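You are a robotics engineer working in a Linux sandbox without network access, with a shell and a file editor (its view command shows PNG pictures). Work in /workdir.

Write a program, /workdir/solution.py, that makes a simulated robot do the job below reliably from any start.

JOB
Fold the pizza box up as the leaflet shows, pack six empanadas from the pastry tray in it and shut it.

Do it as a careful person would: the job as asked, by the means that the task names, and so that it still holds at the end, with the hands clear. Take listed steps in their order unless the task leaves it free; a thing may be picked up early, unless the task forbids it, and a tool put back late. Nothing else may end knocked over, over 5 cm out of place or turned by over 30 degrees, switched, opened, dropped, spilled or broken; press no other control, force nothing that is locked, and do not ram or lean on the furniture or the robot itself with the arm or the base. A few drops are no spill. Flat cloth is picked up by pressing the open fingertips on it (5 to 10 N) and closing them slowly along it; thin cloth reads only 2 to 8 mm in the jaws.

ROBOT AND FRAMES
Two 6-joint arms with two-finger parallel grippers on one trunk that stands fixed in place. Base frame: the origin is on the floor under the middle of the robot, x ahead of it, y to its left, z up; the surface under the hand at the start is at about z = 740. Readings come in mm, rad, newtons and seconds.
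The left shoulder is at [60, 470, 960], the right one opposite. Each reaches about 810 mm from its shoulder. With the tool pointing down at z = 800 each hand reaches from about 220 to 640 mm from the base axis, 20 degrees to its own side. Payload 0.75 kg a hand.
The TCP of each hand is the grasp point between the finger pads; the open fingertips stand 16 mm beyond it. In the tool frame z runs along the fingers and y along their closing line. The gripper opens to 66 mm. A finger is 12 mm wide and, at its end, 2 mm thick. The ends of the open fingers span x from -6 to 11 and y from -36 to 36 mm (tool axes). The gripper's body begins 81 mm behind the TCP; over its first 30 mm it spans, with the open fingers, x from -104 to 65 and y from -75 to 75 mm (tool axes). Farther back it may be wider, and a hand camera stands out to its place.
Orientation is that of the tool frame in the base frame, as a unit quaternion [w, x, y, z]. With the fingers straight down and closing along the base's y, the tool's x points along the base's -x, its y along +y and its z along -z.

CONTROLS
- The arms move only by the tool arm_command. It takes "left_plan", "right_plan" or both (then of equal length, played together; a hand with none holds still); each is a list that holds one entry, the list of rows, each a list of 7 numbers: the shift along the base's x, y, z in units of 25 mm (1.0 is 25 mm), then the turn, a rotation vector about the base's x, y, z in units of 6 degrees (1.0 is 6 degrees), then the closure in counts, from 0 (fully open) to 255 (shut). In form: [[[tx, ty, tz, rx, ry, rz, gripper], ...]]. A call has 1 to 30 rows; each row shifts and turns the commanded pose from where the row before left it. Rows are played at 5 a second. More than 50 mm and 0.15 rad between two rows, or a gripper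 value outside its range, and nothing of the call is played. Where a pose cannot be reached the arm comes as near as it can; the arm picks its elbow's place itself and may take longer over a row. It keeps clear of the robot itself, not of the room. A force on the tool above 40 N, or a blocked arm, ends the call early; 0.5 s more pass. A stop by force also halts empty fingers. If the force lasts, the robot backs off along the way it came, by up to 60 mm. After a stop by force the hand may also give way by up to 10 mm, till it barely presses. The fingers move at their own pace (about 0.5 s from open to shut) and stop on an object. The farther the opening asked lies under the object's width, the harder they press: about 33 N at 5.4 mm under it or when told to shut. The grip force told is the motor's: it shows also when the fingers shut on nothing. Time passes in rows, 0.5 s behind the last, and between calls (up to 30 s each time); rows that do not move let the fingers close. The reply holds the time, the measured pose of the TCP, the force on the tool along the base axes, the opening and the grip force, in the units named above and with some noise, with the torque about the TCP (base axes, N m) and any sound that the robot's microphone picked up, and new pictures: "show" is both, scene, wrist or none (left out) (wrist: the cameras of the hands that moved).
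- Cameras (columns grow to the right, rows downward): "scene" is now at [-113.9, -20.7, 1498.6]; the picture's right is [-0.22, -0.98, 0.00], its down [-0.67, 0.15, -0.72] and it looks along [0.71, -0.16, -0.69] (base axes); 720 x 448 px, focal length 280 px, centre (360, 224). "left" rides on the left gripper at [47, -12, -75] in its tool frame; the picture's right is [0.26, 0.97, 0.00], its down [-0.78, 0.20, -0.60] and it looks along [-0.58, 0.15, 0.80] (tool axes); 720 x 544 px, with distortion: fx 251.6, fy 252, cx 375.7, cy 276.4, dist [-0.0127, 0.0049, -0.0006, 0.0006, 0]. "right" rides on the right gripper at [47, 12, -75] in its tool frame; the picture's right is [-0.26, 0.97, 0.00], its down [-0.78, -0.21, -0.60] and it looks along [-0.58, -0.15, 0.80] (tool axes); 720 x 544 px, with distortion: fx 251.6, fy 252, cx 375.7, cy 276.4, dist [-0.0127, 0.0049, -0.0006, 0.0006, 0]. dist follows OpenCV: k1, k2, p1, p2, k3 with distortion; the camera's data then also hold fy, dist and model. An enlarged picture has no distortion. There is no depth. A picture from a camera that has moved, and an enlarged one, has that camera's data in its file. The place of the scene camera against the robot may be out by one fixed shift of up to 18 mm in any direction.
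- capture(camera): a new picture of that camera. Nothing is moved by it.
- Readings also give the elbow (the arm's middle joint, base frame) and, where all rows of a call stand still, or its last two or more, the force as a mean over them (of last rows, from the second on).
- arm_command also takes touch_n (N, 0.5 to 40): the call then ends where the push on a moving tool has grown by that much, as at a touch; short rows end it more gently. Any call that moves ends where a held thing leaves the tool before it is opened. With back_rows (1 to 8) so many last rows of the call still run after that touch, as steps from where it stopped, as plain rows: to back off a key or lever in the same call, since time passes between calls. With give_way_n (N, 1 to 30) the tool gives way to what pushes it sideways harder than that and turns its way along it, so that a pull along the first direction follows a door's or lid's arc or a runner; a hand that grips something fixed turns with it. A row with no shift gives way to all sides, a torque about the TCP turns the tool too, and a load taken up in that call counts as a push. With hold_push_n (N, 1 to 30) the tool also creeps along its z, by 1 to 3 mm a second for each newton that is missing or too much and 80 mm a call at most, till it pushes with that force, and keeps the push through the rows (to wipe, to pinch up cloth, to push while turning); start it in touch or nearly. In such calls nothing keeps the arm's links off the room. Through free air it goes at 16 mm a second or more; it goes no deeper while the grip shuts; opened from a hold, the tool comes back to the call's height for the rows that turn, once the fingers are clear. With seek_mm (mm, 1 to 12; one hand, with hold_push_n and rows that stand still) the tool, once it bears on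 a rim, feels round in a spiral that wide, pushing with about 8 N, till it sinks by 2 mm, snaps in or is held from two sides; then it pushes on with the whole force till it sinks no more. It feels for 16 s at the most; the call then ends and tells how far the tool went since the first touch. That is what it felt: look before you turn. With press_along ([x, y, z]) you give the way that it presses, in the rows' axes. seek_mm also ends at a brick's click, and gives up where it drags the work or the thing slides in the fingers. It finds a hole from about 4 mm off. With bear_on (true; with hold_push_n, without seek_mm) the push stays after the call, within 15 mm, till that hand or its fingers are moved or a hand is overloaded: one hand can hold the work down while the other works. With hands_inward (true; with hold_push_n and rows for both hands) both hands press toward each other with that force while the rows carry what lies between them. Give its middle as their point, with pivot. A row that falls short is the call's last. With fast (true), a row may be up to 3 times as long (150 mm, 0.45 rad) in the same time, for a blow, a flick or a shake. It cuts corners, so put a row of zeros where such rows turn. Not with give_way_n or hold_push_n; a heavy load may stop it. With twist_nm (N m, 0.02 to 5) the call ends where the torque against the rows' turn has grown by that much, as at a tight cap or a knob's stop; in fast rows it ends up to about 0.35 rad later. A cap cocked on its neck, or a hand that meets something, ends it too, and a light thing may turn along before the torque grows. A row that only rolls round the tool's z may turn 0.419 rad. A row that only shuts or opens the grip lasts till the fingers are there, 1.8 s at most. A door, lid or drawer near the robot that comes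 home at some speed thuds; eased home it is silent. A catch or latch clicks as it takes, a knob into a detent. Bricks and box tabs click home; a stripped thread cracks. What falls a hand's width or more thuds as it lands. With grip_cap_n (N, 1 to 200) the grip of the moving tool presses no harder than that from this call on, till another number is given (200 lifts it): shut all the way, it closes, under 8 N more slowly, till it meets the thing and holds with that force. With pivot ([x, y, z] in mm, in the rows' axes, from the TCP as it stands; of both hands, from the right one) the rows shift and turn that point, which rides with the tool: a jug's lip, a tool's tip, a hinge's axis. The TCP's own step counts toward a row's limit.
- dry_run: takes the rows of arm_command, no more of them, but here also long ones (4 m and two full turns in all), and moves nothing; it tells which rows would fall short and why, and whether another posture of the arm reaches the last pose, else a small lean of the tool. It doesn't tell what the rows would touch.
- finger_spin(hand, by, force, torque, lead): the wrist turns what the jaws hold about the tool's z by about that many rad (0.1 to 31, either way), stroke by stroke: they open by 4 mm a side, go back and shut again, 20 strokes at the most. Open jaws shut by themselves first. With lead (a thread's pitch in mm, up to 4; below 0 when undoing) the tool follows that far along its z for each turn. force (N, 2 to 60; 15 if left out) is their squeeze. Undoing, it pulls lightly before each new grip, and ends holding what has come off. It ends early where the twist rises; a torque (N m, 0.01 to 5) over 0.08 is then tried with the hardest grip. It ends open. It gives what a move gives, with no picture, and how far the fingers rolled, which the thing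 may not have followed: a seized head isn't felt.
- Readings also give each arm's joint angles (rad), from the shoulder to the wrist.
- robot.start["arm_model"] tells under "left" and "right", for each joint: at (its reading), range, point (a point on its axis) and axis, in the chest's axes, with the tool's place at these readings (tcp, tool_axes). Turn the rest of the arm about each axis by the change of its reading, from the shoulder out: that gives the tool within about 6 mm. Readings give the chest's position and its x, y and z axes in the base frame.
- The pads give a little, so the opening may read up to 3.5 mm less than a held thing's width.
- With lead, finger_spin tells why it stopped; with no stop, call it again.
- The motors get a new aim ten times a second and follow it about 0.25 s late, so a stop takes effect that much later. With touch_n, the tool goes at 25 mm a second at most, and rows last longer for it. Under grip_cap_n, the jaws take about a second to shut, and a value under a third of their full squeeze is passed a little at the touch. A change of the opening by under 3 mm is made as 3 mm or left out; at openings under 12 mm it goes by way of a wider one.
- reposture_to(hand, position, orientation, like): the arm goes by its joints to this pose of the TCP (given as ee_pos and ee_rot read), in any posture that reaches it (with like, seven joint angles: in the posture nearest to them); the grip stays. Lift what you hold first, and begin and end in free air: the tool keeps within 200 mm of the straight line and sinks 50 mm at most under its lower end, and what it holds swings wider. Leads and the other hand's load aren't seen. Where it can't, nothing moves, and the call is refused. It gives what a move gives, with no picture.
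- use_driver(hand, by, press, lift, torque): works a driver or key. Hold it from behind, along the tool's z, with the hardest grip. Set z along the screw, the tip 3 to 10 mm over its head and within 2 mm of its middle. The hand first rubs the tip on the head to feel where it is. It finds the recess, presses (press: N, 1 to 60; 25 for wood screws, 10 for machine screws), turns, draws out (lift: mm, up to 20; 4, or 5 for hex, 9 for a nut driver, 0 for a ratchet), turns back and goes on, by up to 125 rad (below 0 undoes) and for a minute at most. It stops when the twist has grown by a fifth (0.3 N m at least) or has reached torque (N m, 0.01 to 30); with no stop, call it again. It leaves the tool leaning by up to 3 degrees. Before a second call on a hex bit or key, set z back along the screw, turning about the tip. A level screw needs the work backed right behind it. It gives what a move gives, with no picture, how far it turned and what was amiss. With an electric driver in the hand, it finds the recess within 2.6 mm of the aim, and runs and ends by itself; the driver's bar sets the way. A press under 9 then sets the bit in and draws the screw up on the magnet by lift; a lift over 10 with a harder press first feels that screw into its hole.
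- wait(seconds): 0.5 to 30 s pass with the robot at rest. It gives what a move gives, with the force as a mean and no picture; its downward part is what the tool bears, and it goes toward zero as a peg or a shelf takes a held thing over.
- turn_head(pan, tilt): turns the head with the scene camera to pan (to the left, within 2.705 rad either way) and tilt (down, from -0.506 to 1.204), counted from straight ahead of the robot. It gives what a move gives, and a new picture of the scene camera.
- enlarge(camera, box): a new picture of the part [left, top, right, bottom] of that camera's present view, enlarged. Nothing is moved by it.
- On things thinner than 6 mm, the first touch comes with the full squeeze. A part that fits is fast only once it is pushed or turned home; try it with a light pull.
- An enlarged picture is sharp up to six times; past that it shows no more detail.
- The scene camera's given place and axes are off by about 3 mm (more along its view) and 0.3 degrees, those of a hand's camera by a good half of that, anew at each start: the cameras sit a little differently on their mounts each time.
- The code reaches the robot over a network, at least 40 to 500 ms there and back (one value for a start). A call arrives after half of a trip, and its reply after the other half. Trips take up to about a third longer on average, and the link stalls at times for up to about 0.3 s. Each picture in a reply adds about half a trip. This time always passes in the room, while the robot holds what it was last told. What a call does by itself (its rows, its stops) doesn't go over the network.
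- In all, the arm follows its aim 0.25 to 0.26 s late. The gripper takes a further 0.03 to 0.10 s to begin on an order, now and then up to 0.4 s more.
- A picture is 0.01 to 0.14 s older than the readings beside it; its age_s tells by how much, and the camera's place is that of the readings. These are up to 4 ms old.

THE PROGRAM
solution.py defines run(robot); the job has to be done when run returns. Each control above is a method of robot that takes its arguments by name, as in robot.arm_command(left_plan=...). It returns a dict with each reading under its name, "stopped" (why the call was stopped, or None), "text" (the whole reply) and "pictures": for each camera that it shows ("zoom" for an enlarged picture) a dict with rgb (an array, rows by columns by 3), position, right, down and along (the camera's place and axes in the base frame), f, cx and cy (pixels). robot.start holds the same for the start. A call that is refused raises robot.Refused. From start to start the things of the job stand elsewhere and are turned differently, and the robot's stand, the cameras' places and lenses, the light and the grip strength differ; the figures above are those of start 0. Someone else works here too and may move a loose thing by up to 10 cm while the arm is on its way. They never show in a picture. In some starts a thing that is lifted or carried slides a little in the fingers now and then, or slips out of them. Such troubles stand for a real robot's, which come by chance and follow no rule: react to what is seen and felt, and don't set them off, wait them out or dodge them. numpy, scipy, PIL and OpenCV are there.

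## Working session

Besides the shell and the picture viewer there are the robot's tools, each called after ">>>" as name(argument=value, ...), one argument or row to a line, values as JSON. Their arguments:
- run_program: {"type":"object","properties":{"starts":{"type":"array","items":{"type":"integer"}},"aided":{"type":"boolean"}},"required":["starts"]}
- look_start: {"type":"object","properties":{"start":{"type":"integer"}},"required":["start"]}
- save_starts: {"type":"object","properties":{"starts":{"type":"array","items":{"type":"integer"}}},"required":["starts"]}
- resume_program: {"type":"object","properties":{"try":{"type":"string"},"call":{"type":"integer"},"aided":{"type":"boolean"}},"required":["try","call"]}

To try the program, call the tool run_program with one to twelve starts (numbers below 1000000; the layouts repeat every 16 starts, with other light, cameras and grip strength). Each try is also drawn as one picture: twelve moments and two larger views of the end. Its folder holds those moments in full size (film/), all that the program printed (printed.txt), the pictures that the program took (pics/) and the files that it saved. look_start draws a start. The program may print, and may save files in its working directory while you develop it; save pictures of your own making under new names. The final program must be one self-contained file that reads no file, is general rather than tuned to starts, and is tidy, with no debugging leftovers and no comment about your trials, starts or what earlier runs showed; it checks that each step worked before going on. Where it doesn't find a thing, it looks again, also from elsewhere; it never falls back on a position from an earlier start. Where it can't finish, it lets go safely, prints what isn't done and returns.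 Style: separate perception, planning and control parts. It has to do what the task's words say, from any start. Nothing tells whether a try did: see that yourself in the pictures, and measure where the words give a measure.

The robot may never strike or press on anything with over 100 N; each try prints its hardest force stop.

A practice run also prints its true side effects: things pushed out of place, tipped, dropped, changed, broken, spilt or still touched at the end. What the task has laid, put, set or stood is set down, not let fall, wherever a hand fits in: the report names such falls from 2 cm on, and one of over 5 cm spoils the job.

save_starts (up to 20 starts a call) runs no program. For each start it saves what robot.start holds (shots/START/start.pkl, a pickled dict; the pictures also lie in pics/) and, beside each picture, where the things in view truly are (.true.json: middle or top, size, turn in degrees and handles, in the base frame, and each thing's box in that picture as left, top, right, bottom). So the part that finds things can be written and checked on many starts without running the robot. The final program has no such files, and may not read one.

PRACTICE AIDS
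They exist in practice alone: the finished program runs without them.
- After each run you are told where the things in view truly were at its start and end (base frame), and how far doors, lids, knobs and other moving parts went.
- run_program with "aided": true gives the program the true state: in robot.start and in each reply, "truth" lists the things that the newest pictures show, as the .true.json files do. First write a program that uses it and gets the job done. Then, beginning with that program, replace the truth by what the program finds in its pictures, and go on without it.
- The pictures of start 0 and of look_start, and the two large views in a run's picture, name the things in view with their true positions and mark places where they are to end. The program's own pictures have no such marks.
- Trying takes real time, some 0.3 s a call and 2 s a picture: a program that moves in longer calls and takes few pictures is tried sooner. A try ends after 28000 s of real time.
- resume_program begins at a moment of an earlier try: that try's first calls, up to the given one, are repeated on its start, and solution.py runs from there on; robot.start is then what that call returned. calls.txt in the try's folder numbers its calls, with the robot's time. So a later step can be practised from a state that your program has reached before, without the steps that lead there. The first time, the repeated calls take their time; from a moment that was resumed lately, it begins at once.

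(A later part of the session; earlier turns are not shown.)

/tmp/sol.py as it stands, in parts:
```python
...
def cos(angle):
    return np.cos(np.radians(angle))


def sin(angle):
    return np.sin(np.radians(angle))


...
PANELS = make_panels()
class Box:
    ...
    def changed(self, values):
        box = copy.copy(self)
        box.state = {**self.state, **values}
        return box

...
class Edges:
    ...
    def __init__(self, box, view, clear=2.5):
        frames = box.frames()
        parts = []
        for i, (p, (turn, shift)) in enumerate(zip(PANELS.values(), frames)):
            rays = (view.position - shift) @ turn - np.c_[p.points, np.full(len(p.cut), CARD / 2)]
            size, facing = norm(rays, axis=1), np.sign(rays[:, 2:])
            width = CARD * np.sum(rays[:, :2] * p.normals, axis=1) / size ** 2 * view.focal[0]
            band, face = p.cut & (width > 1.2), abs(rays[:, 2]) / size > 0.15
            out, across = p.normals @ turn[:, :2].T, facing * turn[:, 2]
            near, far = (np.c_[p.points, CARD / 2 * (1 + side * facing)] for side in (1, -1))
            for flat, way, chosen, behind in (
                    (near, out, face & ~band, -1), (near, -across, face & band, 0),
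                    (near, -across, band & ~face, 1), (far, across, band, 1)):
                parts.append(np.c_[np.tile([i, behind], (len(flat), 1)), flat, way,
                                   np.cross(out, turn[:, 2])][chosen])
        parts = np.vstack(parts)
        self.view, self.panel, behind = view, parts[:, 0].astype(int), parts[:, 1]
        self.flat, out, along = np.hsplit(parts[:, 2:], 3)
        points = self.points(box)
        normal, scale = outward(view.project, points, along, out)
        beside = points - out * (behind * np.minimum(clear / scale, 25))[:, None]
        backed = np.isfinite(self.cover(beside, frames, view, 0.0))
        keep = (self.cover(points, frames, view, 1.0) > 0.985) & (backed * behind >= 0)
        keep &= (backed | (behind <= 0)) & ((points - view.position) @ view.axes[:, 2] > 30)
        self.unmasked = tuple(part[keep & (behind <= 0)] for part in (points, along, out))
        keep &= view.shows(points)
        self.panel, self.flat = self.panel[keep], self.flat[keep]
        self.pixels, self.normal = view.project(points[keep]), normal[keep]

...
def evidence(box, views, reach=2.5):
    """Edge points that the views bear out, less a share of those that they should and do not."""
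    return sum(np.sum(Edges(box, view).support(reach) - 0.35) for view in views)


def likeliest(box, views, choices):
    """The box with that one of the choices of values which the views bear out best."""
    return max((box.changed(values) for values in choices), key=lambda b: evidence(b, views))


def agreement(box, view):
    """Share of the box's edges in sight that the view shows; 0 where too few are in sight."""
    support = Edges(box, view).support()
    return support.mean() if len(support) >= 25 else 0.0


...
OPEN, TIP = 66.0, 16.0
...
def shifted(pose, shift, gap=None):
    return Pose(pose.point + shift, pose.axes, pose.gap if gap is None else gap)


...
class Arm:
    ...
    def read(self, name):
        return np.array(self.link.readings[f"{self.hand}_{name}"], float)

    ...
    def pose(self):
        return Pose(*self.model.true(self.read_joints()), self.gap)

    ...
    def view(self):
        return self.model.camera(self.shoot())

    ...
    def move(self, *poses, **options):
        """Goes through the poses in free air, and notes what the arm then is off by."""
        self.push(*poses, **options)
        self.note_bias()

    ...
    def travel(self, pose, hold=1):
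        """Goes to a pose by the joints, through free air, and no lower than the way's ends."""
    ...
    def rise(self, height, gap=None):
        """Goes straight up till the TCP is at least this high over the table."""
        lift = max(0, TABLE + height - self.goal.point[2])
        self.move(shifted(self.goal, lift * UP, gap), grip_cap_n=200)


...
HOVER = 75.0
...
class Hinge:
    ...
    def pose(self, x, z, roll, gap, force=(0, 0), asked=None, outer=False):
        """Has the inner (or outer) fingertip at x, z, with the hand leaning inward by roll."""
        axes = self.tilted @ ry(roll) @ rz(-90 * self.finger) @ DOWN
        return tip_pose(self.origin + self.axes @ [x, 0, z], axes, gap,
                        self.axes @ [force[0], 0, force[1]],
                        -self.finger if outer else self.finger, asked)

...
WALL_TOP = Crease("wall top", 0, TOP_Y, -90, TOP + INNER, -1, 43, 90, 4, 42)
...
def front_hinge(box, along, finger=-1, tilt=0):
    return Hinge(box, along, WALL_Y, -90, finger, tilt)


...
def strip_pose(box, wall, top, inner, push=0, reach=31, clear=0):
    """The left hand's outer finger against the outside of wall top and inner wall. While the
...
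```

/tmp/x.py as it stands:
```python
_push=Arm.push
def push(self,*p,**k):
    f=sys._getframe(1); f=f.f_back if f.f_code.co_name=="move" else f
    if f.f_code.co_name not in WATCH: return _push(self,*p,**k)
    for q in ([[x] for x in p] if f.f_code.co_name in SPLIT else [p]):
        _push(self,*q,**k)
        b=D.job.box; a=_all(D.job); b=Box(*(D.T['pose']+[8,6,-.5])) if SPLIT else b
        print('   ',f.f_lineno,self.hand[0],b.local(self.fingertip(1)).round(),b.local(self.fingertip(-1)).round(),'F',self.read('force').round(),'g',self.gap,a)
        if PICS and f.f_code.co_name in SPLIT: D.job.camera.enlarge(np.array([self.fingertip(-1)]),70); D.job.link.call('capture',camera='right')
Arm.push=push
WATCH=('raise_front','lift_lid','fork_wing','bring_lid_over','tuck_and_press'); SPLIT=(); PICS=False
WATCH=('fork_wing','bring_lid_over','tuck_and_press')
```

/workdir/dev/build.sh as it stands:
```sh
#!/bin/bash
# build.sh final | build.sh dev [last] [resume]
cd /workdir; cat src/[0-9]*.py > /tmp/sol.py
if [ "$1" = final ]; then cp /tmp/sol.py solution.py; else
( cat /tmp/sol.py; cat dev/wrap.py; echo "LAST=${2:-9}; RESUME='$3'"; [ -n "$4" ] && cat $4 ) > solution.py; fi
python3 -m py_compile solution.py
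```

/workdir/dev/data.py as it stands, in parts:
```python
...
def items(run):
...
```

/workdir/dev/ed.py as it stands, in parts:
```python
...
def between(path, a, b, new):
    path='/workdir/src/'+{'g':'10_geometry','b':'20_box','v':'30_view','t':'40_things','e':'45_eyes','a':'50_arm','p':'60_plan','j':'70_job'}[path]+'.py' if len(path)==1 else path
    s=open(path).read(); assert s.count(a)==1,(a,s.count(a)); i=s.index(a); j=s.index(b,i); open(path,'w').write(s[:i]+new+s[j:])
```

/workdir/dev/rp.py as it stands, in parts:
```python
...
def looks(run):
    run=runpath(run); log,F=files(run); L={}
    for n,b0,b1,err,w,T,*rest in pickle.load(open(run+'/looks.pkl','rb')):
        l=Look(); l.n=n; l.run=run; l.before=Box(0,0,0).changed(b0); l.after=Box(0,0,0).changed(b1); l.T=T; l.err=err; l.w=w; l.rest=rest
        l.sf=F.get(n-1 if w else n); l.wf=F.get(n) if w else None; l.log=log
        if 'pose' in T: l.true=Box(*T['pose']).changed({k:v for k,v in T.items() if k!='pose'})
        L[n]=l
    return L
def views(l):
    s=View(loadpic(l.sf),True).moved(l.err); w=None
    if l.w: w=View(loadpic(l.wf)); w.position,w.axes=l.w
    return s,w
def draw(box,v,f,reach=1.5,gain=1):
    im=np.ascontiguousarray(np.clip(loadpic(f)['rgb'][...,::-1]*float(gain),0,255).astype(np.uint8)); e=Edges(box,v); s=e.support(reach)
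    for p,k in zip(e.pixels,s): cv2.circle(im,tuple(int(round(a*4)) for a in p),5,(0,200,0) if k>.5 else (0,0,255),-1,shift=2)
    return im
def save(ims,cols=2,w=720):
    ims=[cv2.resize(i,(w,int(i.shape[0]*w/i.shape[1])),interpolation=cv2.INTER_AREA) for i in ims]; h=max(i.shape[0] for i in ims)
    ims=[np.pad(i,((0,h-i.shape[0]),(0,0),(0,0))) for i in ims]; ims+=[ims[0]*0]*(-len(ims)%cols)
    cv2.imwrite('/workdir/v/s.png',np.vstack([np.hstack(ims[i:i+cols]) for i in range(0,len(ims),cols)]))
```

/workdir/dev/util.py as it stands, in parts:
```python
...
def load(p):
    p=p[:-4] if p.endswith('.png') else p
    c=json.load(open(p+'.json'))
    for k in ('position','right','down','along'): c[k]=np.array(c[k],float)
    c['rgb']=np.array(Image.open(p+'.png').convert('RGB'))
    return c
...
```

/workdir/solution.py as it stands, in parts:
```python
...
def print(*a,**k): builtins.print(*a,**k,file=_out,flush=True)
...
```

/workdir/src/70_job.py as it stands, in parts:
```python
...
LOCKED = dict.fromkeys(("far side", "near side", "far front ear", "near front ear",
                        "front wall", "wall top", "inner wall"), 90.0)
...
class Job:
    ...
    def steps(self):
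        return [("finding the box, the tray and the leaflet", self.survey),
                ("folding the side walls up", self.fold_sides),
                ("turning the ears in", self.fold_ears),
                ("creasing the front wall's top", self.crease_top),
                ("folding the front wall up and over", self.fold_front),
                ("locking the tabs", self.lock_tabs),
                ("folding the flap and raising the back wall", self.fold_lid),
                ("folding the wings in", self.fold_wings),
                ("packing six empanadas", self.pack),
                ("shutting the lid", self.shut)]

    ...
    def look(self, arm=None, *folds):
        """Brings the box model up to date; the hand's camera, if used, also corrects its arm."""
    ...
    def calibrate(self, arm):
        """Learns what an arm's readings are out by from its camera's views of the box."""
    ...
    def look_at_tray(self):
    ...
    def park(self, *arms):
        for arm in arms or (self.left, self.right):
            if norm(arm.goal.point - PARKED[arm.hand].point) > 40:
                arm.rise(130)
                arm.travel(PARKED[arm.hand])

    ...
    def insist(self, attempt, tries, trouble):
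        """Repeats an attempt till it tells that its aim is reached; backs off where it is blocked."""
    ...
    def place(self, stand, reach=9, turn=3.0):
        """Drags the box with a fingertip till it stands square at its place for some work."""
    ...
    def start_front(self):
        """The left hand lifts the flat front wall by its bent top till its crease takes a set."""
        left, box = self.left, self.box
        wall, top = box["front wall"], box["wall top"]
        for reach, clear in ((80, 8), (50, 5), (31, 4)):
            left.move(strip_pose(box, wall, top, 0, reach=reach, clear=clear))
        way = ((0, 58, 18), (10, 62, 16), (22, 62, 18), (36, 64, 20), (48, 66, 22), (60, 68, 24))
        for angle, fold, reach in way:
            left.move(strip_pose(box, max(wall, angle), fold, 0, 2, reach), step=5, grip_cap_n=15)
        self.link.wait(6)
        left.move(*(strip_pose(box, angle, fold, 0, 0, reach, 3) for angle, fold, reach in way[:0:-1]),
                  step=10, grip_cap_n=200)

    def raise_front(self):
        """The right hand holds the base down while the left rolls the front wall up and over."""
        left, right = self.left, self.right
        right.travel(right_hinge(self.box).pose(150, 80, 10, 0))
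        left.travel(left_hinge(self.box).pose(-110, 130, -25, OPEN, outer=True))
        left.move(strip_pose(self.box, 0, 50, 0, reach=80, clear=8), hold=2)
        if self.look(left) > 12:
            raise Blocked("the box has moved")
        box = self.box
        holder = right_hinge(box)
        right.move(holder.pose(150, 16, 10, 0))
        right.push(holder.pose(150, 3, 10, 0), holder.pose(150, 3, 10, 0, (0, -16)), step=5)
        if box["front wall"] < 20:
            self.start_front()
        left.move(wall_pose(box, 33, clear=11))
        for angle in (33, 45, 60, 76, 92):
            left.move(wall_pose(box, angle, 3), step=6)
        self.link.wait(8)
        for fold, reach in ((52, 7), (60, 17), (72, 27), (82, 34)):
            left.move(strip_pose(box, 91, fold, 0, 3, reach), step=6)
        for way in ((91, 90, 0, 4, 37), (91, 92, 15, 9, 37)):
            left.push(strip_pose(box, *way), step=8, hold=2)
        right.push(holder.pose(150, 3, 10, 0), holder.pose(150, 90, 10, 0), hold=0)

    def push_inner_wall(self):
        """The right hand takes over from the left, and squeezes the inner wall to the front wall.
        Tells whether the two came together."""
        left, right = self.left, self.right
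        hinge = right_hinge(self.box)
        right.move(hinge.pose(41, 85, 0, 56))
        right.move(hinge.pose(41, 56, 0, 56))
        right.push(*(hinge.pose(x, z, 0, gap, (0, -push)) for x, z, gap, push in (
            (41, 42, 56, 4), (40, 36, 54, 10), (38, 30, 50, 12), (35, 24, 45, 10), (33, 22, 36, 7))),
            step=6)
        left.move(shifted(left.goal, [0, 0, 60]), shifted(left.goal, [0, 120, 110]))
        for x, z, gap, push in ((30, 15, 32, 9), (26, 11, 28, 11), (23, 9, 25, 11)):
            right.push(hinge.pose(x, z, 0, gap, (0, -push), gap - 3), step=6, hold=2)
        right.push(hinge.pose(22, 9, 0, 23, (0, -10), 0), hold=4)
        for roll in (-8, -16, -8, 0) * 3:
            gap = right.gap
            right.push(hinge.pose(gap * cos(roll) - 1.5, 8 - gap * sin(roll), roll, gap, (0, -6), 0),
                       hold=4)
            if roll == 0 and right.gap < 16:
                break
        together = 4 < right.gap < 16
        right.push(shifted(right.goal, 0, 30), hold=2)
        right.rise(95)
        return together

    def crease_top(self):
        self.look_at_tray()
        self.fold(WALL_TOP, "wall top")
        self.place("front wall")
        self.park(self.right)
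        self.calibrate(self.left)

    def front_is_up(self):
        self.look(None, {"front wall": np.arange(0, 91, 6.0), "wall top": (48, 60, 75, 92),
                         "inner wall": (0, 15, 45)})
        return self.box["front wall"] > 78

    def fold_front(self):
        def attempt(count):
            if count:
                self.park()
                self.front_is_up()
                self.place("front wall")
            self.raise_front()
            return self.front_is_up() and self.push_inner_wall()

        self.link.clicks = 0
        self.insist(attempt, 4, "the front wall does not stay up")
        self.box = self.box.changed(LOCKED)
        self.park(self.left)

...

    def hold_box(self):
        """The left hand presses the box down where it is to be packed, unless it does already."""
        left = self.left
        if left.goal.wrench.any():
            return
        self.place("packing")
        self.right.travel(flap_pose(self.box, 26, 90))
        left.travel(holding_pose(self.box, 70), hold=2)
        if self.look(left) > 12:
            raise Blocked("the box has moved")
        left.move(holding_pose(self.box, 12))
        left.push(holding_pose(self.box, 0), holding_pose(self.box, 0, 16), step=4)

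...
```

```bash
cd /workdir; cat > dev/o.sh <<'E'
#!/bin/bash
# o.sh run [from]
cat /workdir/runs/$1/out.txt | sed -E 's/ [fn][bf]e=(8[0-9]|9[0-9])//g; s/ (fs|ns|fw|iw|wt)=(89|90|91)//g' | cut -c1-${3:-190} | tail -n +${2:-1}
E
bash dev/o.sh 077_start5
```

```text
== folding the front wall up and over
  look#6 404,-254,0 e[ 8.   6.  -0.6] s0.77 w0.72 [ 0.4 -0.1  1.8]  
  holding fs=82 fw=86 iw=8 ns=81 wt=43 [ 396.6 -261.6    1.2]
   stop#28 held raise_front:1521
  raised fw=86 iw=17 wt=94 [ 396.8 -264.4    2. ]
  look#38 403,-258,2 e[ 6.3  6.7 -0.2] s0.48  fw=87/86/94 iw=12/17 
   stop#43 held push_inner_wall:1538
   stop#45 held push_inner_wall:1538
  BLOCKED the right hand cannot reach [ 482. -142.  764.] ['attempt:1570', 'g:1891', 'push_inner_wall:1542']
  look#52 409,-257,3 e[ 6.   7.1 -0.1] s0.38   
  look#60 410,-257,3 e[6.2 6.7 0.1] s0.50   
  look#61 410,-258,3 e[ 6.2  5.9 -0.1] s0.47 /90 wt=92/70 iw=7/109 WRONG
  look#63 409,-258,3 e[ 6.   6.1 -0. ] s0.43   
  look#66 410,-258,3 e[ 6.4  5.9 -0.1] s0.52   
  look#70 400,-258,0 e[6.5 6.9 0.2] s0.44   
  look#73 401,-258,0 e[6.9 6.6 0.1] s0.52   
  placed front wall in 12
  look#81 400,-258,0 e[6.4 6.5 0.2] s0.49 w0.49 [-5.6 -1.7  1. ]  
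  holding fs=87 fw=88 iw=60 ns=87 wt=55 [ 394.4 -265.4    0.2]
  raised fw=53 iw=68 wt=54 [ 394.2 -268.6    1.6]
  look#100 401,-263,1 e[ 6.8  5.9 -0.4] s0.47  fw=50/53 wt=44/54 iw=67/68 WRONG
  look#108 400,-253,1 e[ 6.1  5.9 -0.2] s0.55  fw=50/52 wt=124/54 iw=-22/63 WRONG
  look#111 400,-253,1 e[ 6.2  5.9 -0.2] s0.51   
  look#115 404,-264,1 e[ 6.1  6.3 -0.2] s0.53   
  placed front wall in 7
  look#122 404,-263,1 e[ 6.3  6.2 -0.1] s0.54 w0.69 [-6.2 -0.2  3.3]  
  holding fs=87 iw=60 ns=87 wt=54 [ 398.2 -269.6    1.6]
  raised fw=55 iw=70 wt=52 [ 397.6 -274.4    3.4]
  look#141 404,-269,3 e[ 6.5  5.7 -0.2] s0.45  fw=53/55 wt=118/52 iw=-10/70 WRONG
  look#149 406,-261,3 e[ 5.9  6.1 -0.3] s0.52  fw=51/52 wt=99/52 iw=4/63 WRONG
  look#157 406,-261,3 e[ 6.   6.1 -0.3] s0.51 w0.73 [-4.  0.  2.]  
  holding fs=87 iw=60 ns=87 wt=54 [ 401.6 -266.8    3. ]
  raised fw=53 iw=68 wt=54 [ 401.8 -271.4    4.8]
  look#176 408,-266,5 e[ 6.   5.8 -0.3] s0.46  fw=51/53 wt=43/54 iw=55/68 WRONG
FAILED Failure('the front wall does not stay up') ['fold_front:1573', 'insist:1901', 'insist:1388'] fw=53 iw=68 wt=54 [ 401.8 -271.4    4.8]
END real 476 cpu 20
```

```bash
cd /workdir; sed -n 1542p runs/077_start5/solution.py; python3 - <<'E'
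import pickle,numpy as np
L=pickle.load(open('runs/077_start5/log.pkl','rb'))
for i,(n,k,r,P) in enumerate(L):
    if 'right_ee_pos' in r and 38<i<52: print(i+1,n,[x for x in k if 'plan' in x],r['right_ee_pos'],r['right_force'],r['right_finger_gap'],r['right_joint angles'],(r.get('stopped') or '')[:40])
E
grep look runs/071_start5/out.txt | tail -22 | cut -c1-120; sed -n 25,80p dev/rp.py
```

```text
            right.push(hinge.pose(gap * cos(roll) - 1.5, 8 - gap * sin(roll), roll, gap, (0, -6), 0),
40 arm_command ['right_plan'] [478.8, -164.9, 809.2] [0.8, 0.5, 2.6] 56.0 [0.635, 0.92, 0.0, 0.956, -0.014, 1.482, 0.499] 
41 arm_command ['right_plan'] [477.2, -165.8, 769.5] [5.5, 4.8, 2.7] 36.5 [0.632, 0.983, 0.0, 0.974, -0.003, 1.408, 0.499] 
42 arm_command ['left_plan'] [477.1, -165.8, 769.5] [5.8, 4.4, 1.5] 36.8 [0.632, 0.983, 0.0, 0.974, -0.003, 1.408, 0.499] 
43 arm_command ['right_plan'] [477.9, -165.2, 765.2] [-2.5, -2.0, 0.9] 28.8 [0.632, 0.988, 0.0, 0.977, -0.002, 1.393, 0.497] stopped in row 4 (right hand): the held 
44 arm_command ['right_plan'] [477.0, -164.9, 763.4] [4.2, 2.1, 3.6] 28.5 [0.634, 0.984, 0.0, 0.988, -0.007, 1.381, 0.496] 
45 arm_command ['right_plan'] [476.7, -164.7, 763.5] [-4.8, -3.8, 0.5] 24.6 [0.635, 0.986, 0.0, 0.986, -0.009, 1.384, 0.499] stopped in row 3 (right hand): the held 
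46 arm_command ['right_plan'] [478.1, -163.6, 763.5] [-7.9, -5.7, 4.1] 24.6 [0.635, 0.991, 0.0, 0.976, -0.009, 1.386, 0.501] 
47 arm_command ['right_plan'] [480.1, -161.4, 763.5] [-1.0, -2.0, 7.1] 24.3 [0.637, 0.998, 0.0, 0.962, -0.007, 1.388, 0.506] 
48 arm_command ['right_plan'] [479.8, -158.0, 763.5] [2.1, 3.6, 0.2] 17.0 [0.642, 0.998, 0.0, 0.958, -0.007, 1.384, 0.511] 
49 arm_command ['right_plan'] [483.0, -151.6, 767.4] [1.3, 0.6, -0.5] 9.6 [0.688, 1.093, 0.0, 0.77, -0.113, 1.545, 0.56] 
50 arm_command ['right_plan'] [486.4, -150.4, 778.2] [-0.9, -1.0, -2.3] 23.7 [0.688, 1.079, 0.0, 0.759, -0.12, 1.557, 0.562] 
51 arm_command ['right_plan'] [486.9, -149.0, 884.5] [-0.4, -2.0, -2.5] 23.7 [0.689, 0.983, 0.0, 0.59, -0.126, 1.819, 0.56] 
  look#770 410,-216,6 e[ 6.6  5.9 -0.3] s0.43 w0.37 [-0.1 -0.8 -4.6] bw=19/12 
  look#777 410,-216,6 e[ 6.6  6.  -0.3] s0.48  bw=19/12 
  look#785 410,-217,7 e[ 6.6  6.3 -0. ] s0.53 w0.40 [ 1.9 -9.4 -5.8] bw=24/12 WRONG
  look#793 412,-217,4 e[ 7.9  6.  -2.9] s0.60  bw=23/12 WRONG
  look#804 405,-208,7 e[ 0.9 15.4  0.1] s0.45 w0.33 [ 0.5  0.1 -0.7] bw=18/13 fw=36/1 WRONG
  look#808 405,-208,7 e[ 1.  15.4  0.1] s0.53  bw=21/13 fw=13/1 WRONG
  look#815 405,-208,7 e[ 6.6  5.8 -0.1] s0.46 w0.37 [ 0.1 -0.9 -4.2] bw=15/13 
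  look#823 405,-208,7 e[ 6.8  5.7 -0.2] s0.52 w0.31 [1.  0.7 0.3] bw=24/13 WRONG
  look#831 405,-207,7 e[ 7.1  6.5 -0.3] s0.55  bw=23/12 WRONG
  look#832 405,-207,7 e[ 7.3  6.7 -0.3] s0.61  bw=23/12 WRONG
  look#843 400,-202,8 e[ 2.6 12.1  1.2] s0.43  bw=20/19 
  look#847 400,-201,8 e[ 2.1 12.4  1.1] s0.52  bw=24/14 WRONG
  look#848 400,-201,8 e[ 2.2 12.9  1.1] s0.51  bw=20/14 
  look#851 400,-202,8 e[ 6.9  5.7 -0.4] s0.55  bw=24/14 WRONG
  look#855 410,-218,7 e[ 6.7  5.8 -0.2] s0.50  bw=24/14 WRONG
  look#859 410,-218,7 e[ 6.9  6.  -0.1] s0.57  bw=24/14 WRONG
  look#865 410,-218,7 e[ 6.8  5.5 -0.3] s0.47 w0.31 [ 2.3 -1.6 -3.6] bw=18/14 
  look#871 410,-219,7 e[ 6.8  5.6 -0.2] s0.55  bw=24/14 WRONG
  look#875 409,-219,7 e[ 6.6  5.6 -0.2] s0.47 w0.41 [ 0.1 -0.7 -4.3] bw=20/14 
  look#881 408,-219,7 e[ 6.7  5.7 -0.2] s0.56  bw=24/14 WRONG
  look#885 409,-219,7 e[ 6.9  5.6 -0.3] s0.46 w0.40 [ 0.3 -0.8 -4.3] bw=18/14 
  look#891 406,-221,8 e[ 6.5  6.  -0.3] s0.55  bw=24/14 WRONG
    for n,b0,b1,err,w,T,*rest in pickle.load(open(run+'/looks.pkl','rb')):
        l=Look(); l.n=n; l.run=run; l.before=Box(0,0,0).changed(b0); l.after=Box(0,0,0).changed(b1); l.T=T; l.err=err; l.w=w; l.rest=rest
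        l.sf=F.get(n-1 if w else n); l.wf=F.get(n) if w else None; l.log=log
        if 'pose' in T: l.true=Box(*T['pose']).changed({k:v for k,v in T.items() if k!='pose'})
        L[n]=l
    return L
def views(l):
    s=View(loadpic(l.sf),True).moved(l.err); w=None
    if l.w: w=View(loadpic(l.wf)); w.position,w.axes=l.w
    return s,w
def draw(box,v,f,reach=1.5,gain=1):
    im=np.ascontiguousarray(np.clip(loadpic(f)['rgb'][...,::-1]*float(gain),0,255).astype(np.uint8)); e=Edges(box,v); s=e.support(reach)
    for p,k in zip(e.pixels,s): cv2.circle(im,tuple(int(round(a*4)) for a in p),5,(0,200,0) if k>.5 else (0,0,255),-1,shift=2)
    return im
def save(ims,cols=2,w=720):
    ims=[cv2.resize(i,(w,int(i.shape[0]*w/i.shape[1])),interpolation=cv2.INTER_AREA) for i in ims]; h=max(i.shape[0] for i in ims)
    ims=[np.pad(i,((0,h-i.shape[0]),(0,0),(0,0))) for i in ims]; ims+=[ims[0]*0]*(-len(ims)%cols)
    cv2.imwrite('/workdir/v/s.png',np.vstack([np.hstack(ims[i:i+cols]) for i in range(0,len(ims),cols)]))
```

```bash
cd /workdir/dev; cat > t1.py <<'E'
from rp import *
L=looks('077_start5'); ims=[]
for n in (38,61):
    l=L[n]; s,w=views(l); b=l.after.changed({k:v for k,v in l.T.items() if k!='pose'})
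    print(n,agreement(l.after,s),agreement(b,s),{k:round(v) for k,v in l.after.state.items()})
    ims+=[draw(l.after,s,l.sf),draw(b,s,l.sf)]
save(ims)
E
python3 t1.py
```

```text
38 0.47739485 0.64642763 {'x': 403, 'y': -258, 'yaw': 2, 'base': 0, 'far side': 82, 'far front ear': 82, 'far back ear': 82, 'near side': 81, 'near front ear': 84, 'near back ear': 81, 'front wall': 87, 'wall top': 90, 'inner wall': 12, 'back wall': 0, 'lid': 0, 'far wing': 0, 'near wing': 0, 'flap': 0}
61 0.46771502 0.5933215 {'x': 410, 'y': -258, 'yaw': 3, 'base': 0, 'far side': 82, 'far front ear': 82, 'far back ear': 82, 'near side': 81, 'near front ear': 84, 'near back ear': 81, 'front wall': 90, 'wall top': 92, 'inner wall': 7, 'back wall': 0, 'lid': 0, 'far wing': 0, 'near wing': 0, 'flap': 0}
```

View /workdir/v/s.png

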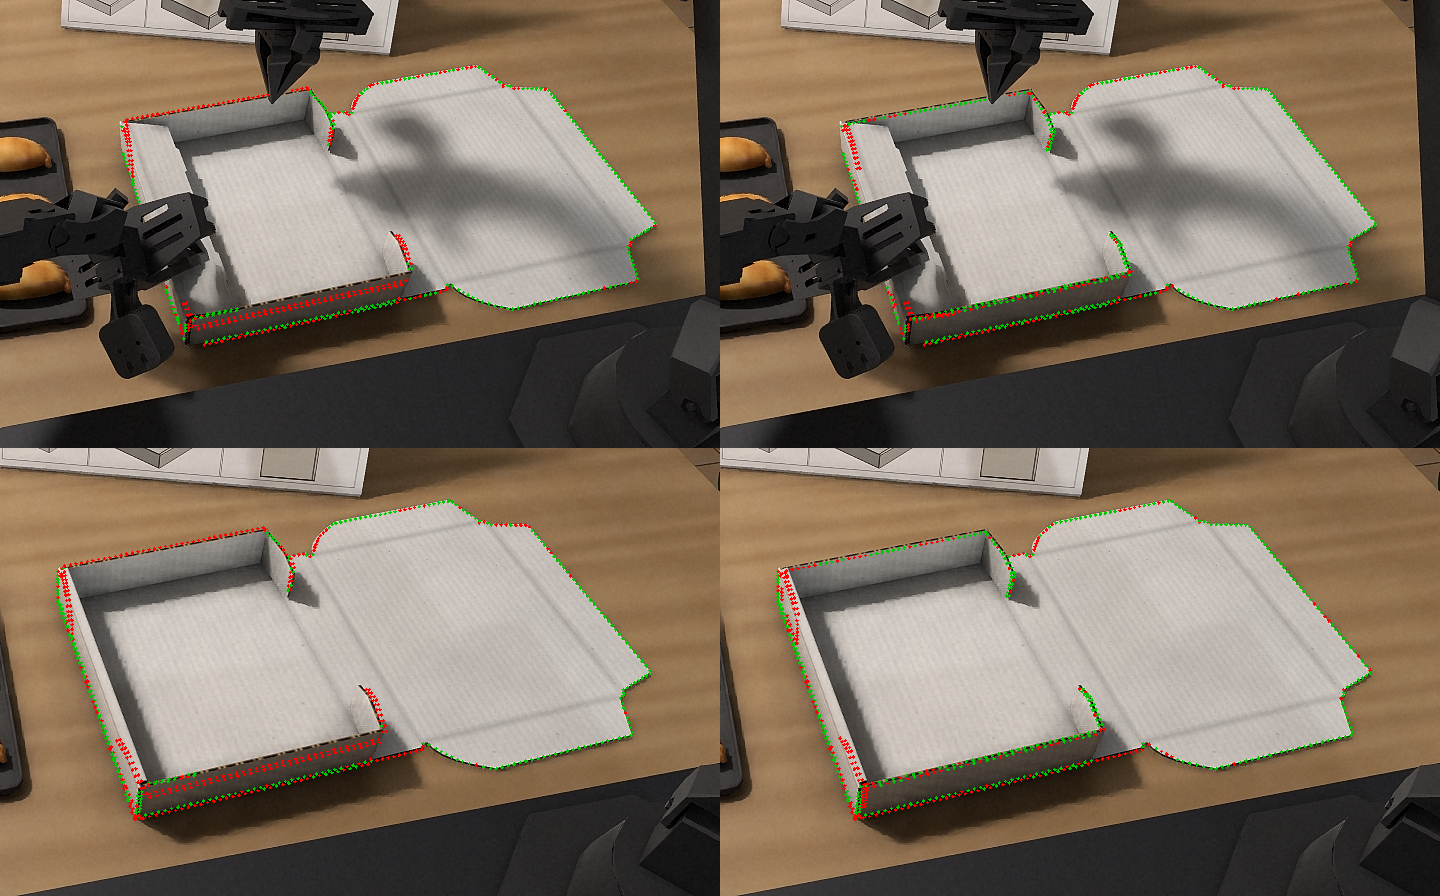

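```bash
cd /workdir; cat > /tmp/e.py <<'E'
import sys; sys.path.insert(0,'dev'); from ed import *
sub('v','''        for i, (p, (turn, shift)) in enumerate(zip(PANELS.values(), frames)):
            rays = (view.position - shift) @ turn - np.c_''','''        for i, ((name, p), (turn, shift)) in enumerate(zip(PANELS.items(), frames)):
            if "front ear" in name and box["inner wall"] > 70:
                continue
            rays = (view.position - shift) @ turn - np.c_''')
sub('v','''    """The box with that one of the choices of values which the views bear out best."""
    return max((box.changed(values) for values in choices), key=lambda b: evidence(b, views))''','''    """The box as it is, or with that one of the choices of values which the views bear out best."""
    return max((box.changed(values) for values in [{}, *choices]), key=lambda b: evidence(b, views))''')
between('j','''        left.move(shifted(left.goal, [0, 0, 60]), shifted(left.goal, [0, 120, 110]))''','''    def hold_box''','''        left.move(shifted(left.goal, [0, 0, 60]), shifted(left.goal, [0, 120, 110]))
        hinge = front_hinge(self.box, 80)
        for x, z, gap, push in ((33, 22, 36, 7), (30, 15, 32, 9), (26, 11, 28, 11), (23, 9, 25, 11)):
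            right.push(hinge.pose(x, z, 0, gap, (0, -push), gap - 3), step=6, turn=3, hold=2)
        right.push(hinge.pose(22, 9, 0, 23, (0, -10), 0), hold=4)
        self.rock(hinge)

    def rock(self, hinge):
        """Rocks the hand that pinches front wall and inner wall till they come together."""
        arm = self.right
        for roll in (-8, -16, -8, 0) * 3:
            gap = arm.gap
            if gap < 13:
                break
            arm.push(hinge.pose(gap * cos(roll) - 1.5, 8 - gap * sin(roll), roll, gap, (0, -6), 0),
                     hold=4)
        arm.push(hinge.pose(arm.gap - 1.5, 8, 0, arm.gap, (0, -3), 0), hold=3)
        arm.push(shifted(arm.goal, 0, 30), hold=2)
        arm.rise(HOVER + TIP)

    def lock_tabs(self, along):
        """Pinches the inner wall upright over its slots and presses it down till both tabs click."""
        arm = self.right
        self.box = self.box.changed(LOCKED)
        arm.travel(front_hinge(self.box, along).pose(20, HOVER, 0, 30), hold=2)
        self.look(arm)
        hinge = front_hinge(self.box, along)
        for height in (HOVER, 18, 6):
            arm.move(hinge.pose(20, height, 0, 30))
        arm.push(hinge.pose(11, 6, 0, 12, (0, -2), 0), hold=6)
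        self.rock(hinge)
        self.look(arm)
        hinge = front_hinge(self.box, along)
        arm.move(hinge.pose(4, 70, 0, 0), hold=2)
        arm.move(hinge.pose(4, 60, 0, 0))
        for push in (8, 16, 23, 30):
            if self.link.clicks < 2:
                arm.push(hinge.pose(4, 53, 0, 0, (0, -push)), hold=4)
        arm.push(hinge.pose(4, 53, 0, 0), hinge.pose(4, 90, 0, 0))

    def crease_top(self):
        self.look_at_tray()
        self.fold(WALL_TOP, "wall top")
        self.place("front wall")
        self.park(self.right)
        self.calibrate(self.left)

    def front_is_up(self):
        self.box = self.box.changed(LOCKED)
        self.look(None, {"front wall": np.arange(0, 91, 6.0), "wall top": np.arange(44, 121, 8.0),
                         "inner wall": (0,)}, {"far side": (80, 83, 86)}, {"near side": (80, 83, 86)})
        return self.box["front wall"] > 78

    def fold_front(self):
        def attempt(count):
            if count:
                self.park()
            if not (count and self.front_is_up()):
                self.link.clicks = 0
                self.place("front wall")
                self.raise_front()
                if self.front_is_up():
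                    self.push_inner_wall()
                return False
            self.lock_tabs((-60, 0, 60)[count % 3])
            return self.link.clicks >= 2

        self.insist(attempt, 9, "the front wall's tabs do not click home")
        self.look()

''')
sub('j','''                ("folding the front wall up and over", self.fold_front),
                ("locking the tabs", self.lock_tabs),
''','''                ("folding the front wall up and over and locking its tabs", self.fold_front),
''')
sub('j','''        for fold, reach in ((52, 7), (60, 17), (72, 27), (82, 34)):
            left.move(strip_pose(box, 91, fold, 0, 3, reach), step=6)
        for way in ((91, 90, 0, 4, 37), (91, 92, 15, 9, 37)):''','''        bend = min(box["wall top"] + box["inner wall"], 104)
        for fold, reach in ((52, 7), (60, 17), (72, 27), (82, 34)):
            left.move(strip_pose(box, 91, max(fold, bend - 5), 0, 3, reach), step=6)
        for way in ((91, max(90, bend), 0, 4, 37), (91, 92, 15, 9, 37)):''')
sub('j','''        wall, top = box["front wall"], box["wall top"]
''','''        wall, top = box["front wall"], box["wall top"] + box["inner wall"]
''')
E
python3 /tmp/e.py; bash dev/build.sh dev 5 /workdir/runs/073_start5/ck3.pkl /tmp/x.py
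```

```text
(no output)
```

>>> resume_program(
  try="073_start5",
  call=441,
  aided=true,
)

```text
start 5: the program ran to its end; ended at 1694 s after 378 calls; force stops 4, the hardest at 48 N; side effects: none; picture: runs/078_start5/film.png
truly, at the start (base frame, mm): pizza box middle [397.0, -354.0, 741.0], turned 180.0 degrees; empanada middle [448.0, -16.0, 758.0], turned -89.0 degrees; pizza box inside top [397.0, -356.0, 743.0], turned 180.0 degrees; empanada middle [531.0, -18.0, 758.0], turned -96.0 degrees; empanada middle [368.0, 103.0, 758.0], turned -88.0 degrees; empanada middle [365.0, -13.0, 758.0], turned -95.0 degrees; empanada middle [534.0, 98.0, 758.0], turned -90.0 degrees; empanada middle [451.0, 100.0, 758.0], turned -94.0 degrees; pizza box front wall middle [397.0, -218.0, 741.0], turned to -0.0 degrees (shut 90.0, open 0.0); pizza box wall top middle [397.0, -190.0, 741.0], turned to -0.0 degrees (shut 90.0, open 0.0); pizza box inner wall middle [397.0, -163.0, 741.0], turned to 0.0 degrees (shut 90.0, open 0.0); pizza box right front ear middle [246.0, -216.0, 741.0], turned to 0.0 degrees (shut 90.0, open 0.0); pizza box right side middle [245.0, -354.0, 741.0], turned to 0.0 degrees (shut 90.0, open 0.0); pizza box left front ear middle [548.0, -217.0, 741.0], turned to 0.0 degrees (shut 90.0, open 0.0); pizza box left side middle [548.0, -354.0, 741.0], turned to 0.0 degrees (shut 90.0, open 0.0); pastry tray middle [450.0, 42.0, 746.0], turned -92.0 degrees
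truly, at the end (base frame, mm): pizza box middle [401.0, -218.0, 741.0], turned -179.0 degrees; empanada middle [448.0, -16.0, 758.0], turned -89.0 degrees; pizza box inside top [401.0, -220.0, 743.0], turned -179.0 degrees; empanada middle [531.0, -18.0, 758.0], turned -96.0 degrees; empanada middle [368.0, 103.0, 758.0], turned -88.0 degrees; empanada middle [365.0, -13.0, 758.0], turned -95.0 degrees; empanada middle [534.0, 98.0, 758.0], turned -90.0 degrees; empanada middle [451.0, 100.0, 758.0], turned -94.0 degrees; pizza box lid flap middle [404.0, -587.0, 837.0], turned to 48.7 degrees (shut 90.0, open 0.0); pizza box right lid wing middle [263.0, -481.0, 790.0], turned to 21.1 degrees (shut 90.0, open 0.0); pizza box lid middle [403.0, -479.0, 782.0], turned to 13.4 degrees (shut 90.0, open 0.0); pizza box right back ear middle [302.0, -331.0, 767.0], turned to 82.0 degrees (shut 90.0, open 0.0); pizza box left lid wing middle [543.0, -478.0, 791.0], turned to 22.9 degrees (shut 90.0, open 0.0); pizza box back wall middle [402.0, -354.0, 744.0], turned to 6.2 degrees (shut 90.0, open 0.0); pizza box left back ear middle [501.0, -329.0, 767.0], turned to 82.1 degrees (shut 90.0, open 0.0); pizza box right side middle [274.0, -219.0, 766.0], turned to 88.8 degrees (shut 90.0, open 0.0)
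truly, parts that move: pizza box front wall turns from 90 (shut) to 0 (open) degrees: -0 at the start, -0 to 91.6 on the way, 89.5 at the end; pizza box wall top turns from 90 (shut) to 0 (open) degrees: -0 at the start, -0 to 97.3 on the way, 80.7 at the end; pizza box inner wall turns from 90 (shut) to 0 (open) degrees: 0 at the start, 0 to 109.8 on the way, 98.4 at the end; pizza box right front ear turns from 90 (shut) to 0 (open) degrees: 0 at the start, 0 to 99.3 on the way, 89.6 at the end; pizza box right side turns from 90 (shut) to 0 (open) degrees: 0 at the start, 0 to 90.1 on the way, 88.8 at the end; pizza box left front ear turns from 90 (shut) to 0 (open) degrees: 0 at the start, 0 to 100 on the way, 89.6 at the end; pizza box left side turns from 90 (shut) to 0 (open) degrees: 0 at the start, 0 to 90.1 on the way, 88.8 at the end; pizza box lid flap turns from 90 (shut) to 0 (open) degrees: 0.2 at the start, 0.1 to 105 on the way, 48.7 at the end
```

```bash
cd /workdir; sed -i 's/(89|90|91)\/\/g/(89|90|91)\\b([^\/])\/\\3\/g; s\/ (fs|ns|fw|iw|wt)=(89|90|91)\\b([^\/])\/\\3\/g/' dev/o.sh; cat > dev/o.sh <<'E'
#!/bin/bash
# o.sh run [from] [width]
cat /workdir/runs/$1/out.txt | perl -pe 's/ [fn][bf]e=(8\d|9\d)(?![\/\d])//g; s/ (fs|ns|fw|iw|wt)=(89|90|91)(?![\/\d])//g' | cut -c1-${3:-190} | tail -n +${2:-1}
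E
bash dev/o.sh 078_start5
```

```text
dev/o.sh: line 3: perl: command not found
```

```bash
cd /workdir; cat > dev/o.py <<'E'
import sys,re,glob
# o.py run [from] [to] [width]
a=sys.argv[1:]+[None]*3
L=open(glob.glob(f'/workdir/runs/{a[0]}*/out.txt')[0]).read().split('\n')
def ix(x,d):
    if not x: return d
    if re.fullmatch(r'-?\d+',x): return int(x)
    return next((i for i,l in enumerate(L) if x in l),d)
for l in L[ix(a[1],0):ix(a[2],len(L))]:
    l=re.sub(r' [fn][bf]e=(8\d|9\d)(?![/\d])','',l); l=re.sub(r' (fs|ns|fw|iw|wt)=(89|90|91)(?![/\d])','',l)
    l=re.sub(r' +',' ',l).replace('[ ','[').replace(' ]',']')
    print(l[:int(a[3] or 170)])
E
rm dev/o.sh; python3 dev/o.py 078
```

```text
== folding the front wall up and over and locking its tabs
 look#6 404,-254,0 e[8. 6. -0.6] s0.78 w0.75 [0.2 -0.1 1.2] 
 holding fs=82 fw=87 iw=8 ns=81 wt=45 [396.8 -262.2 1.4]
 stop#28 held raise_front:1523
 raised fw=87 iw=15 wt=96 [396.8 -264.2 2.2]
 look#38 405,-258,2 e[8. 6. -0.5] s0.73 fw=89/87 wt=95/96 iw=92/15 fs=89/90 ns=89/90 WRONG
 pushed iw=108 wt=70 [400.2 -257.8 1.4]
 look#58 408,-252,1 e[7.4 5.7 -0.2] s0.77 fw=90/90 wt=96/70 iw=92/108 fs=89/90 ns=90/90 WRONG
 look#62 408,-252,1 e[7.6 5.7 -0.3] s0.76 w0.81 [-0.5 -1.3 0.9] 
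 look#71 412,-245,1 e[7.4 5.5 -0.5] s0.74 w0.81 [-0.2 -0.6 0.8] 
 look#82 412,-245,1 e[7.3 5.6 -0.5] s0.73 fw=90/90 wt=121/70 iw=-24/108 fs=88/90 ns=90/90 WRONG
 look#86 412,-245,1 e[7.1 5.6 -0.5] s0.72 w0.82 [-0.4 -0. -2.] 
 look#95 414,-243,1 e[7.1 5.9 -0.3] s0.75 w0.83 [-0.2 -0.1 0.1] 
 stop#101 right hand): the force on the tool passed its limit at 43 N lock_tabs:1575
 BLOCKED the right hand was stopped ['attempt:1602', 'lock_tabs:1575', 'push:1962']
 look#104 414,-245,1 e[7.2 5.4 -0.4] s0.73 
 look#108 414,-245,1 e[7.5 5.4 -0.3] s0.76 fw=91/90 wt=91/70 iw=97/108 fs=88/90 ns=89/90 WRONG
 look#112 414,-245,1 e[7.2 5.3 -0.3] s0.75 w0.75 [0.2 0.2 1.1] 
 look#121 419,-240,1 e[7.4 5.4 -0.4] s0.74 w0.67 [-1.4 -0.6 1.1] 
 stop#127 right hand): the force on the tool passed its limit at 40 N lock_tabs:1575
 BLOCKED the right hand was stopped ['attempt:1602', 'lock_tabs:1575', 'push:1962']
 look#130 419,-247,1 e[7. 5.4 -0.2] s0.73 
 look#134 420,-247,1 e[8. 5.6 -0.4] s0.74 fw=91/90 wt=98/70 iw=90/108 fs=89/90 ns=89/89 WRONG
 look#138 419,-247,1 e[7.2 5.5 -0.2] s0.75 w0.87 [-0.5 -0.3 -0.6] 
 look#147 420,-246,1 e[6.4 5.5 -0.2] s0.72 w0.91 [-0.6 -0.4 0.3] 
 stop#153 right hand): the force on the tool passed its limit at 48 N lock_tabs:1575
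 BLOCKED the right hand was stopped ['attempt:1602', 'lock_tabs:1575', 'push:1962']
 look#156 420,-238,1 e[6.5 5.6 -0.1] s0.73 
 look#160 422,-238,1 e[7.9 5.5 -0.3] s0.71 fw=92/90 wt=90/70 iw=90/108 fs=89/90 ns=88/89 WRONG
 look#164 420,-238,1 e[6.4 5.6 -0.2] s0.68 w0.78 [-0.6 0.1 -2.2] 
 look#173 419,-237,1 e[6.4 5.6 -0.2] s0.66 w0.81 [-0.2 0.1 -0.1] 
 look#184 421,-237,1 e[7.9 5.7 -0.5] s0.73 fw=92/90 wt=88/70 iw=91/108 fs=88/89 ns=88/89 WRONG
 look#188 419,-237,1 e[6.4 5.5 -0.2] s0.74 w0.81 [0.4 -0.3 0.9] 
 look#197 419,-234,1 e[6.5 5.7 -0.3] s0.73 w0.69 [0.4 -0.2 0.7] 
 look#208 420,-234,1 e[8. 5.7 -0.5] s0.67 fw=91/90 wt=97/70 iw=105/107 fs=88/89 ns=88/89 WRONG
 look#212 419,-234,1 e[6.4 5.7 -0.3] s0.66 w0.89 [-1.1 -0.2 -0.2] 
 look#221 421,-230,1 e[6.1 5.7 -0.3] s0.66 w0.93 [-0.9 -0.1 0.] 
 stop#227 right hand): the force on the tool passed its limit at 42 N lock_tabs:1575
 BLOCKED the right hand was stopped ['attempt:1602', 'lock_tabs:1575', 'push:1962']
 look#230 421,-237,1 e[6.4 5.6 -0.] s0.68 
 look#234 423,-237,1 e[7.9 5.9 -0.5] s0.75 fw=91/90 wt=87/70 iw=102/108 fs=88/89 ns=88/88 WRONG
 look#238 421,-237,1 e[6.4 5.6 -0.] s0.65 w0.81 [-0.4 0.1 -2.3] 
 look#247 422,-236,1 e[6.1 5.9 -0.2] s0.65 w0.78 [-0.2 -0. -0.4] 
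 !!#250 heard: click, click
 look#252 422,-236,1 e[6.4 6.1 -0.2] s0.67 
CK4 call 253 t 1440 real 586 iw=98 wt=81 [415.7 -241.9 0.9]
== folding the flap and raising the back wall
 tray [460.3 47.9] -74.0 room 628.0
 look#257 422,-235,1 e[6.2 6.4 -0.2] s0.66 
 look#261 406,-210,1 e[6.3 6.1 -0.1] s0.67 
 placed packing in 6
 look#264 406,-210,1 e[6.6 6.1 -0.1] s0.63 w0.94 [-0.4 -0.6 -1.5] f=1/0 
 stroke flap aim 104 sq 10 full False
 look#275 405,-212,0 e[6.8 6. -0.2] s0.63 w0.85 [0.6 -1. -1.7] f=8/7 
 stroke flap aim 104 sq 11 full False
 look#286 406,-187,0 e[6.7 5.6 -0.3] s0.60 w0.91 [-1.5 -1.2 -0.7] f=31/33 
 look#288 406,-187,0 e[6.7 5.8 -0.2] s0.61 
 look#292 408,-215,0 e[6.3 6.1 -0.1] s0.67 
 placed packing in 6
 look#295 408,-215,0 e[6.3 5.9 -0.2] s0.63 w0.89 [0.1 -0.2 -0.9] f=33/33 
 stroke flap aim 104 sq 10 full True
 look#306 408,-212,-0 e[6.2 6.6 -0.1] s0.62 w0.96 [-0.4 -0.3 -1.1] f=60/61 
 look#312 408,-212,-0 e[6.4 5.8 -0.3] s0.64 w0.44 [-1.7 0.7 -2.1] 
 look#317 409,-213,-0 e[6.9 5.2 -0.5] s0.63 w0.59 [0.3 2.2 -2.8] f=62/61 
 holding f=58 iw=98 l=36 wt=81 [402.8 -218.9 0.5]
 look#327 409,-213,0 e[6.8 5.7 -0.5] s0.70 bw=11/-0 l=9/13 WRONG
 lifted (62,) f=60 iw=98 l=13 wt=81 [401.8 -218.9 0.5]
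 1644 r [144. -381. 108.] [118. -344. 131.] F [1. -1. 2.] g 50.6 f=60 iw=98 l=13 wt=81 [401.8 -218.9 0.5]
 look#333 408,-213,0 e[6.7 5.6 -0.4] s0.67 w0.46 [0.1 -2.6 3.] bw=10/-0 l=10/13 WRONG
 1648 r [146. -363. 78.] [120. -326. 101.] F [1. -0. 2.] g 50.6 f=60 iw=98 l=13 wt=81 [401.8 -218.9 0.5]
 1648 r [146. -346. 49.] [120. -309. 71.] F [1. -1. 3.] g 50.6 f=60 iw=98 l=13 wt=81 [401.8 -218.9 0.5]
 stop#338 held fork_wing:1649
 1649 r [137. -340. 81.] [120. -336. 83.] F [0. -3. 2.] g 18.2 fw=39 f=40 iw=98 l=14 wt=81 [399.2 -219.2 -0.5]
 holding fw=39 f=40 iw=98 l=14 wt=81 [399.2 -219.2 -0.5]
 1651 r [150. -342. 64.] [123. -310. 83.] F [1. -0. 1.] g 46.1 fw=23 f=49 iw=98 l=14 wt=81 [399.2 -219.2 -0.5]
 1652 r [152. -410. 171.] [124. -378. 189.] F [-8. 3. -2.] g 46.1 fw=23 f=49 iw=98 l=14 wt=81 [399.2 -219.2 -0.5]
 look#349 406,-214,-1 e[6.8 5.7 -0.3] s0.56 w0.46 [-1.4 5. 0.2] bw=12/-0 l=8/14 fw=28/23 WRONG
 forked ('far wing',) fw=23 f=49 iw=98 l=14 wt=81 [399.2 -219.2 -0.5]
 1644 r [-118. -345. 133.] [-143. -382. 110.] F [-0. -1. 2.] g 50.2 fw=23 f=49 iw=98 l=14 wt=81 [399.2 -219.2 -0.5]
 look#356 406,-214,-1 e[6.7 5.6 -0.4] s0.57 w0.61 [0.3 -2.1 1.8] bw=9/-0 l=12/14 WRONG
 1648 r [-120. -326. 102.] [-146. -363. 79.] F [1. -1. 2.] g 50.2 fw=23 f=49 iw=98 l=14 wt=81 [399.2 -219.2 -0.5]
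 1648 r [-118. -308. 72.] [-144. -345. 50.] F [0. -1. 2.] g 50.2 fw=23 f=49 iw=98 l=14 wt=81 [399.2 -219.2 -0.5]
 1649 r [-120. -332. 82.] [-138. -336. 80.] F [-2. -2. -2.] g 18.6 fw=23 f=40 iw=98 l=14 nw=40 wt=81 [400.6 -218.7 0.2]
 holding fw=23 f=40 iw=98 l=14 nw=40 wt=81 [400.6 -218.7 0.2]
 1651 r [-121. -309. 73.] [-148. -342. 54.] F [1. -1. 2.] g 46.4 fw=23 f=49 iw=98 l=14 nw=21 wt=81 [400.8 -218.9 0.5]
 1652 r [-120. -371. 185.] [-147. -403. 165.] F [-1. 1. -3.] g 46.4 fw=23 f=49 iw=98 l=14 nw=21 wt=81 [400.8 -218.9 0.5]
 look#370 408,-213,0 e[6.7 5.6 -0.5] s0.56 w0.57 [-1.5 2.8 1.6] bw=9/-0 l=11/14 nw=20/21 WRONG
 forked ('near wing',) fw=23 f=49 iw=98 l=14 nw=21 wt=81 [400.8 -218.9 0.5]
CK5 call 376 t 1693 real 955 bw=6 fw=23 f=49 iw=98 l=13 nw=21 wt=81 [400.9 -218.1 0.5]
DONE ([], [])
END real 956 cpu 47
```

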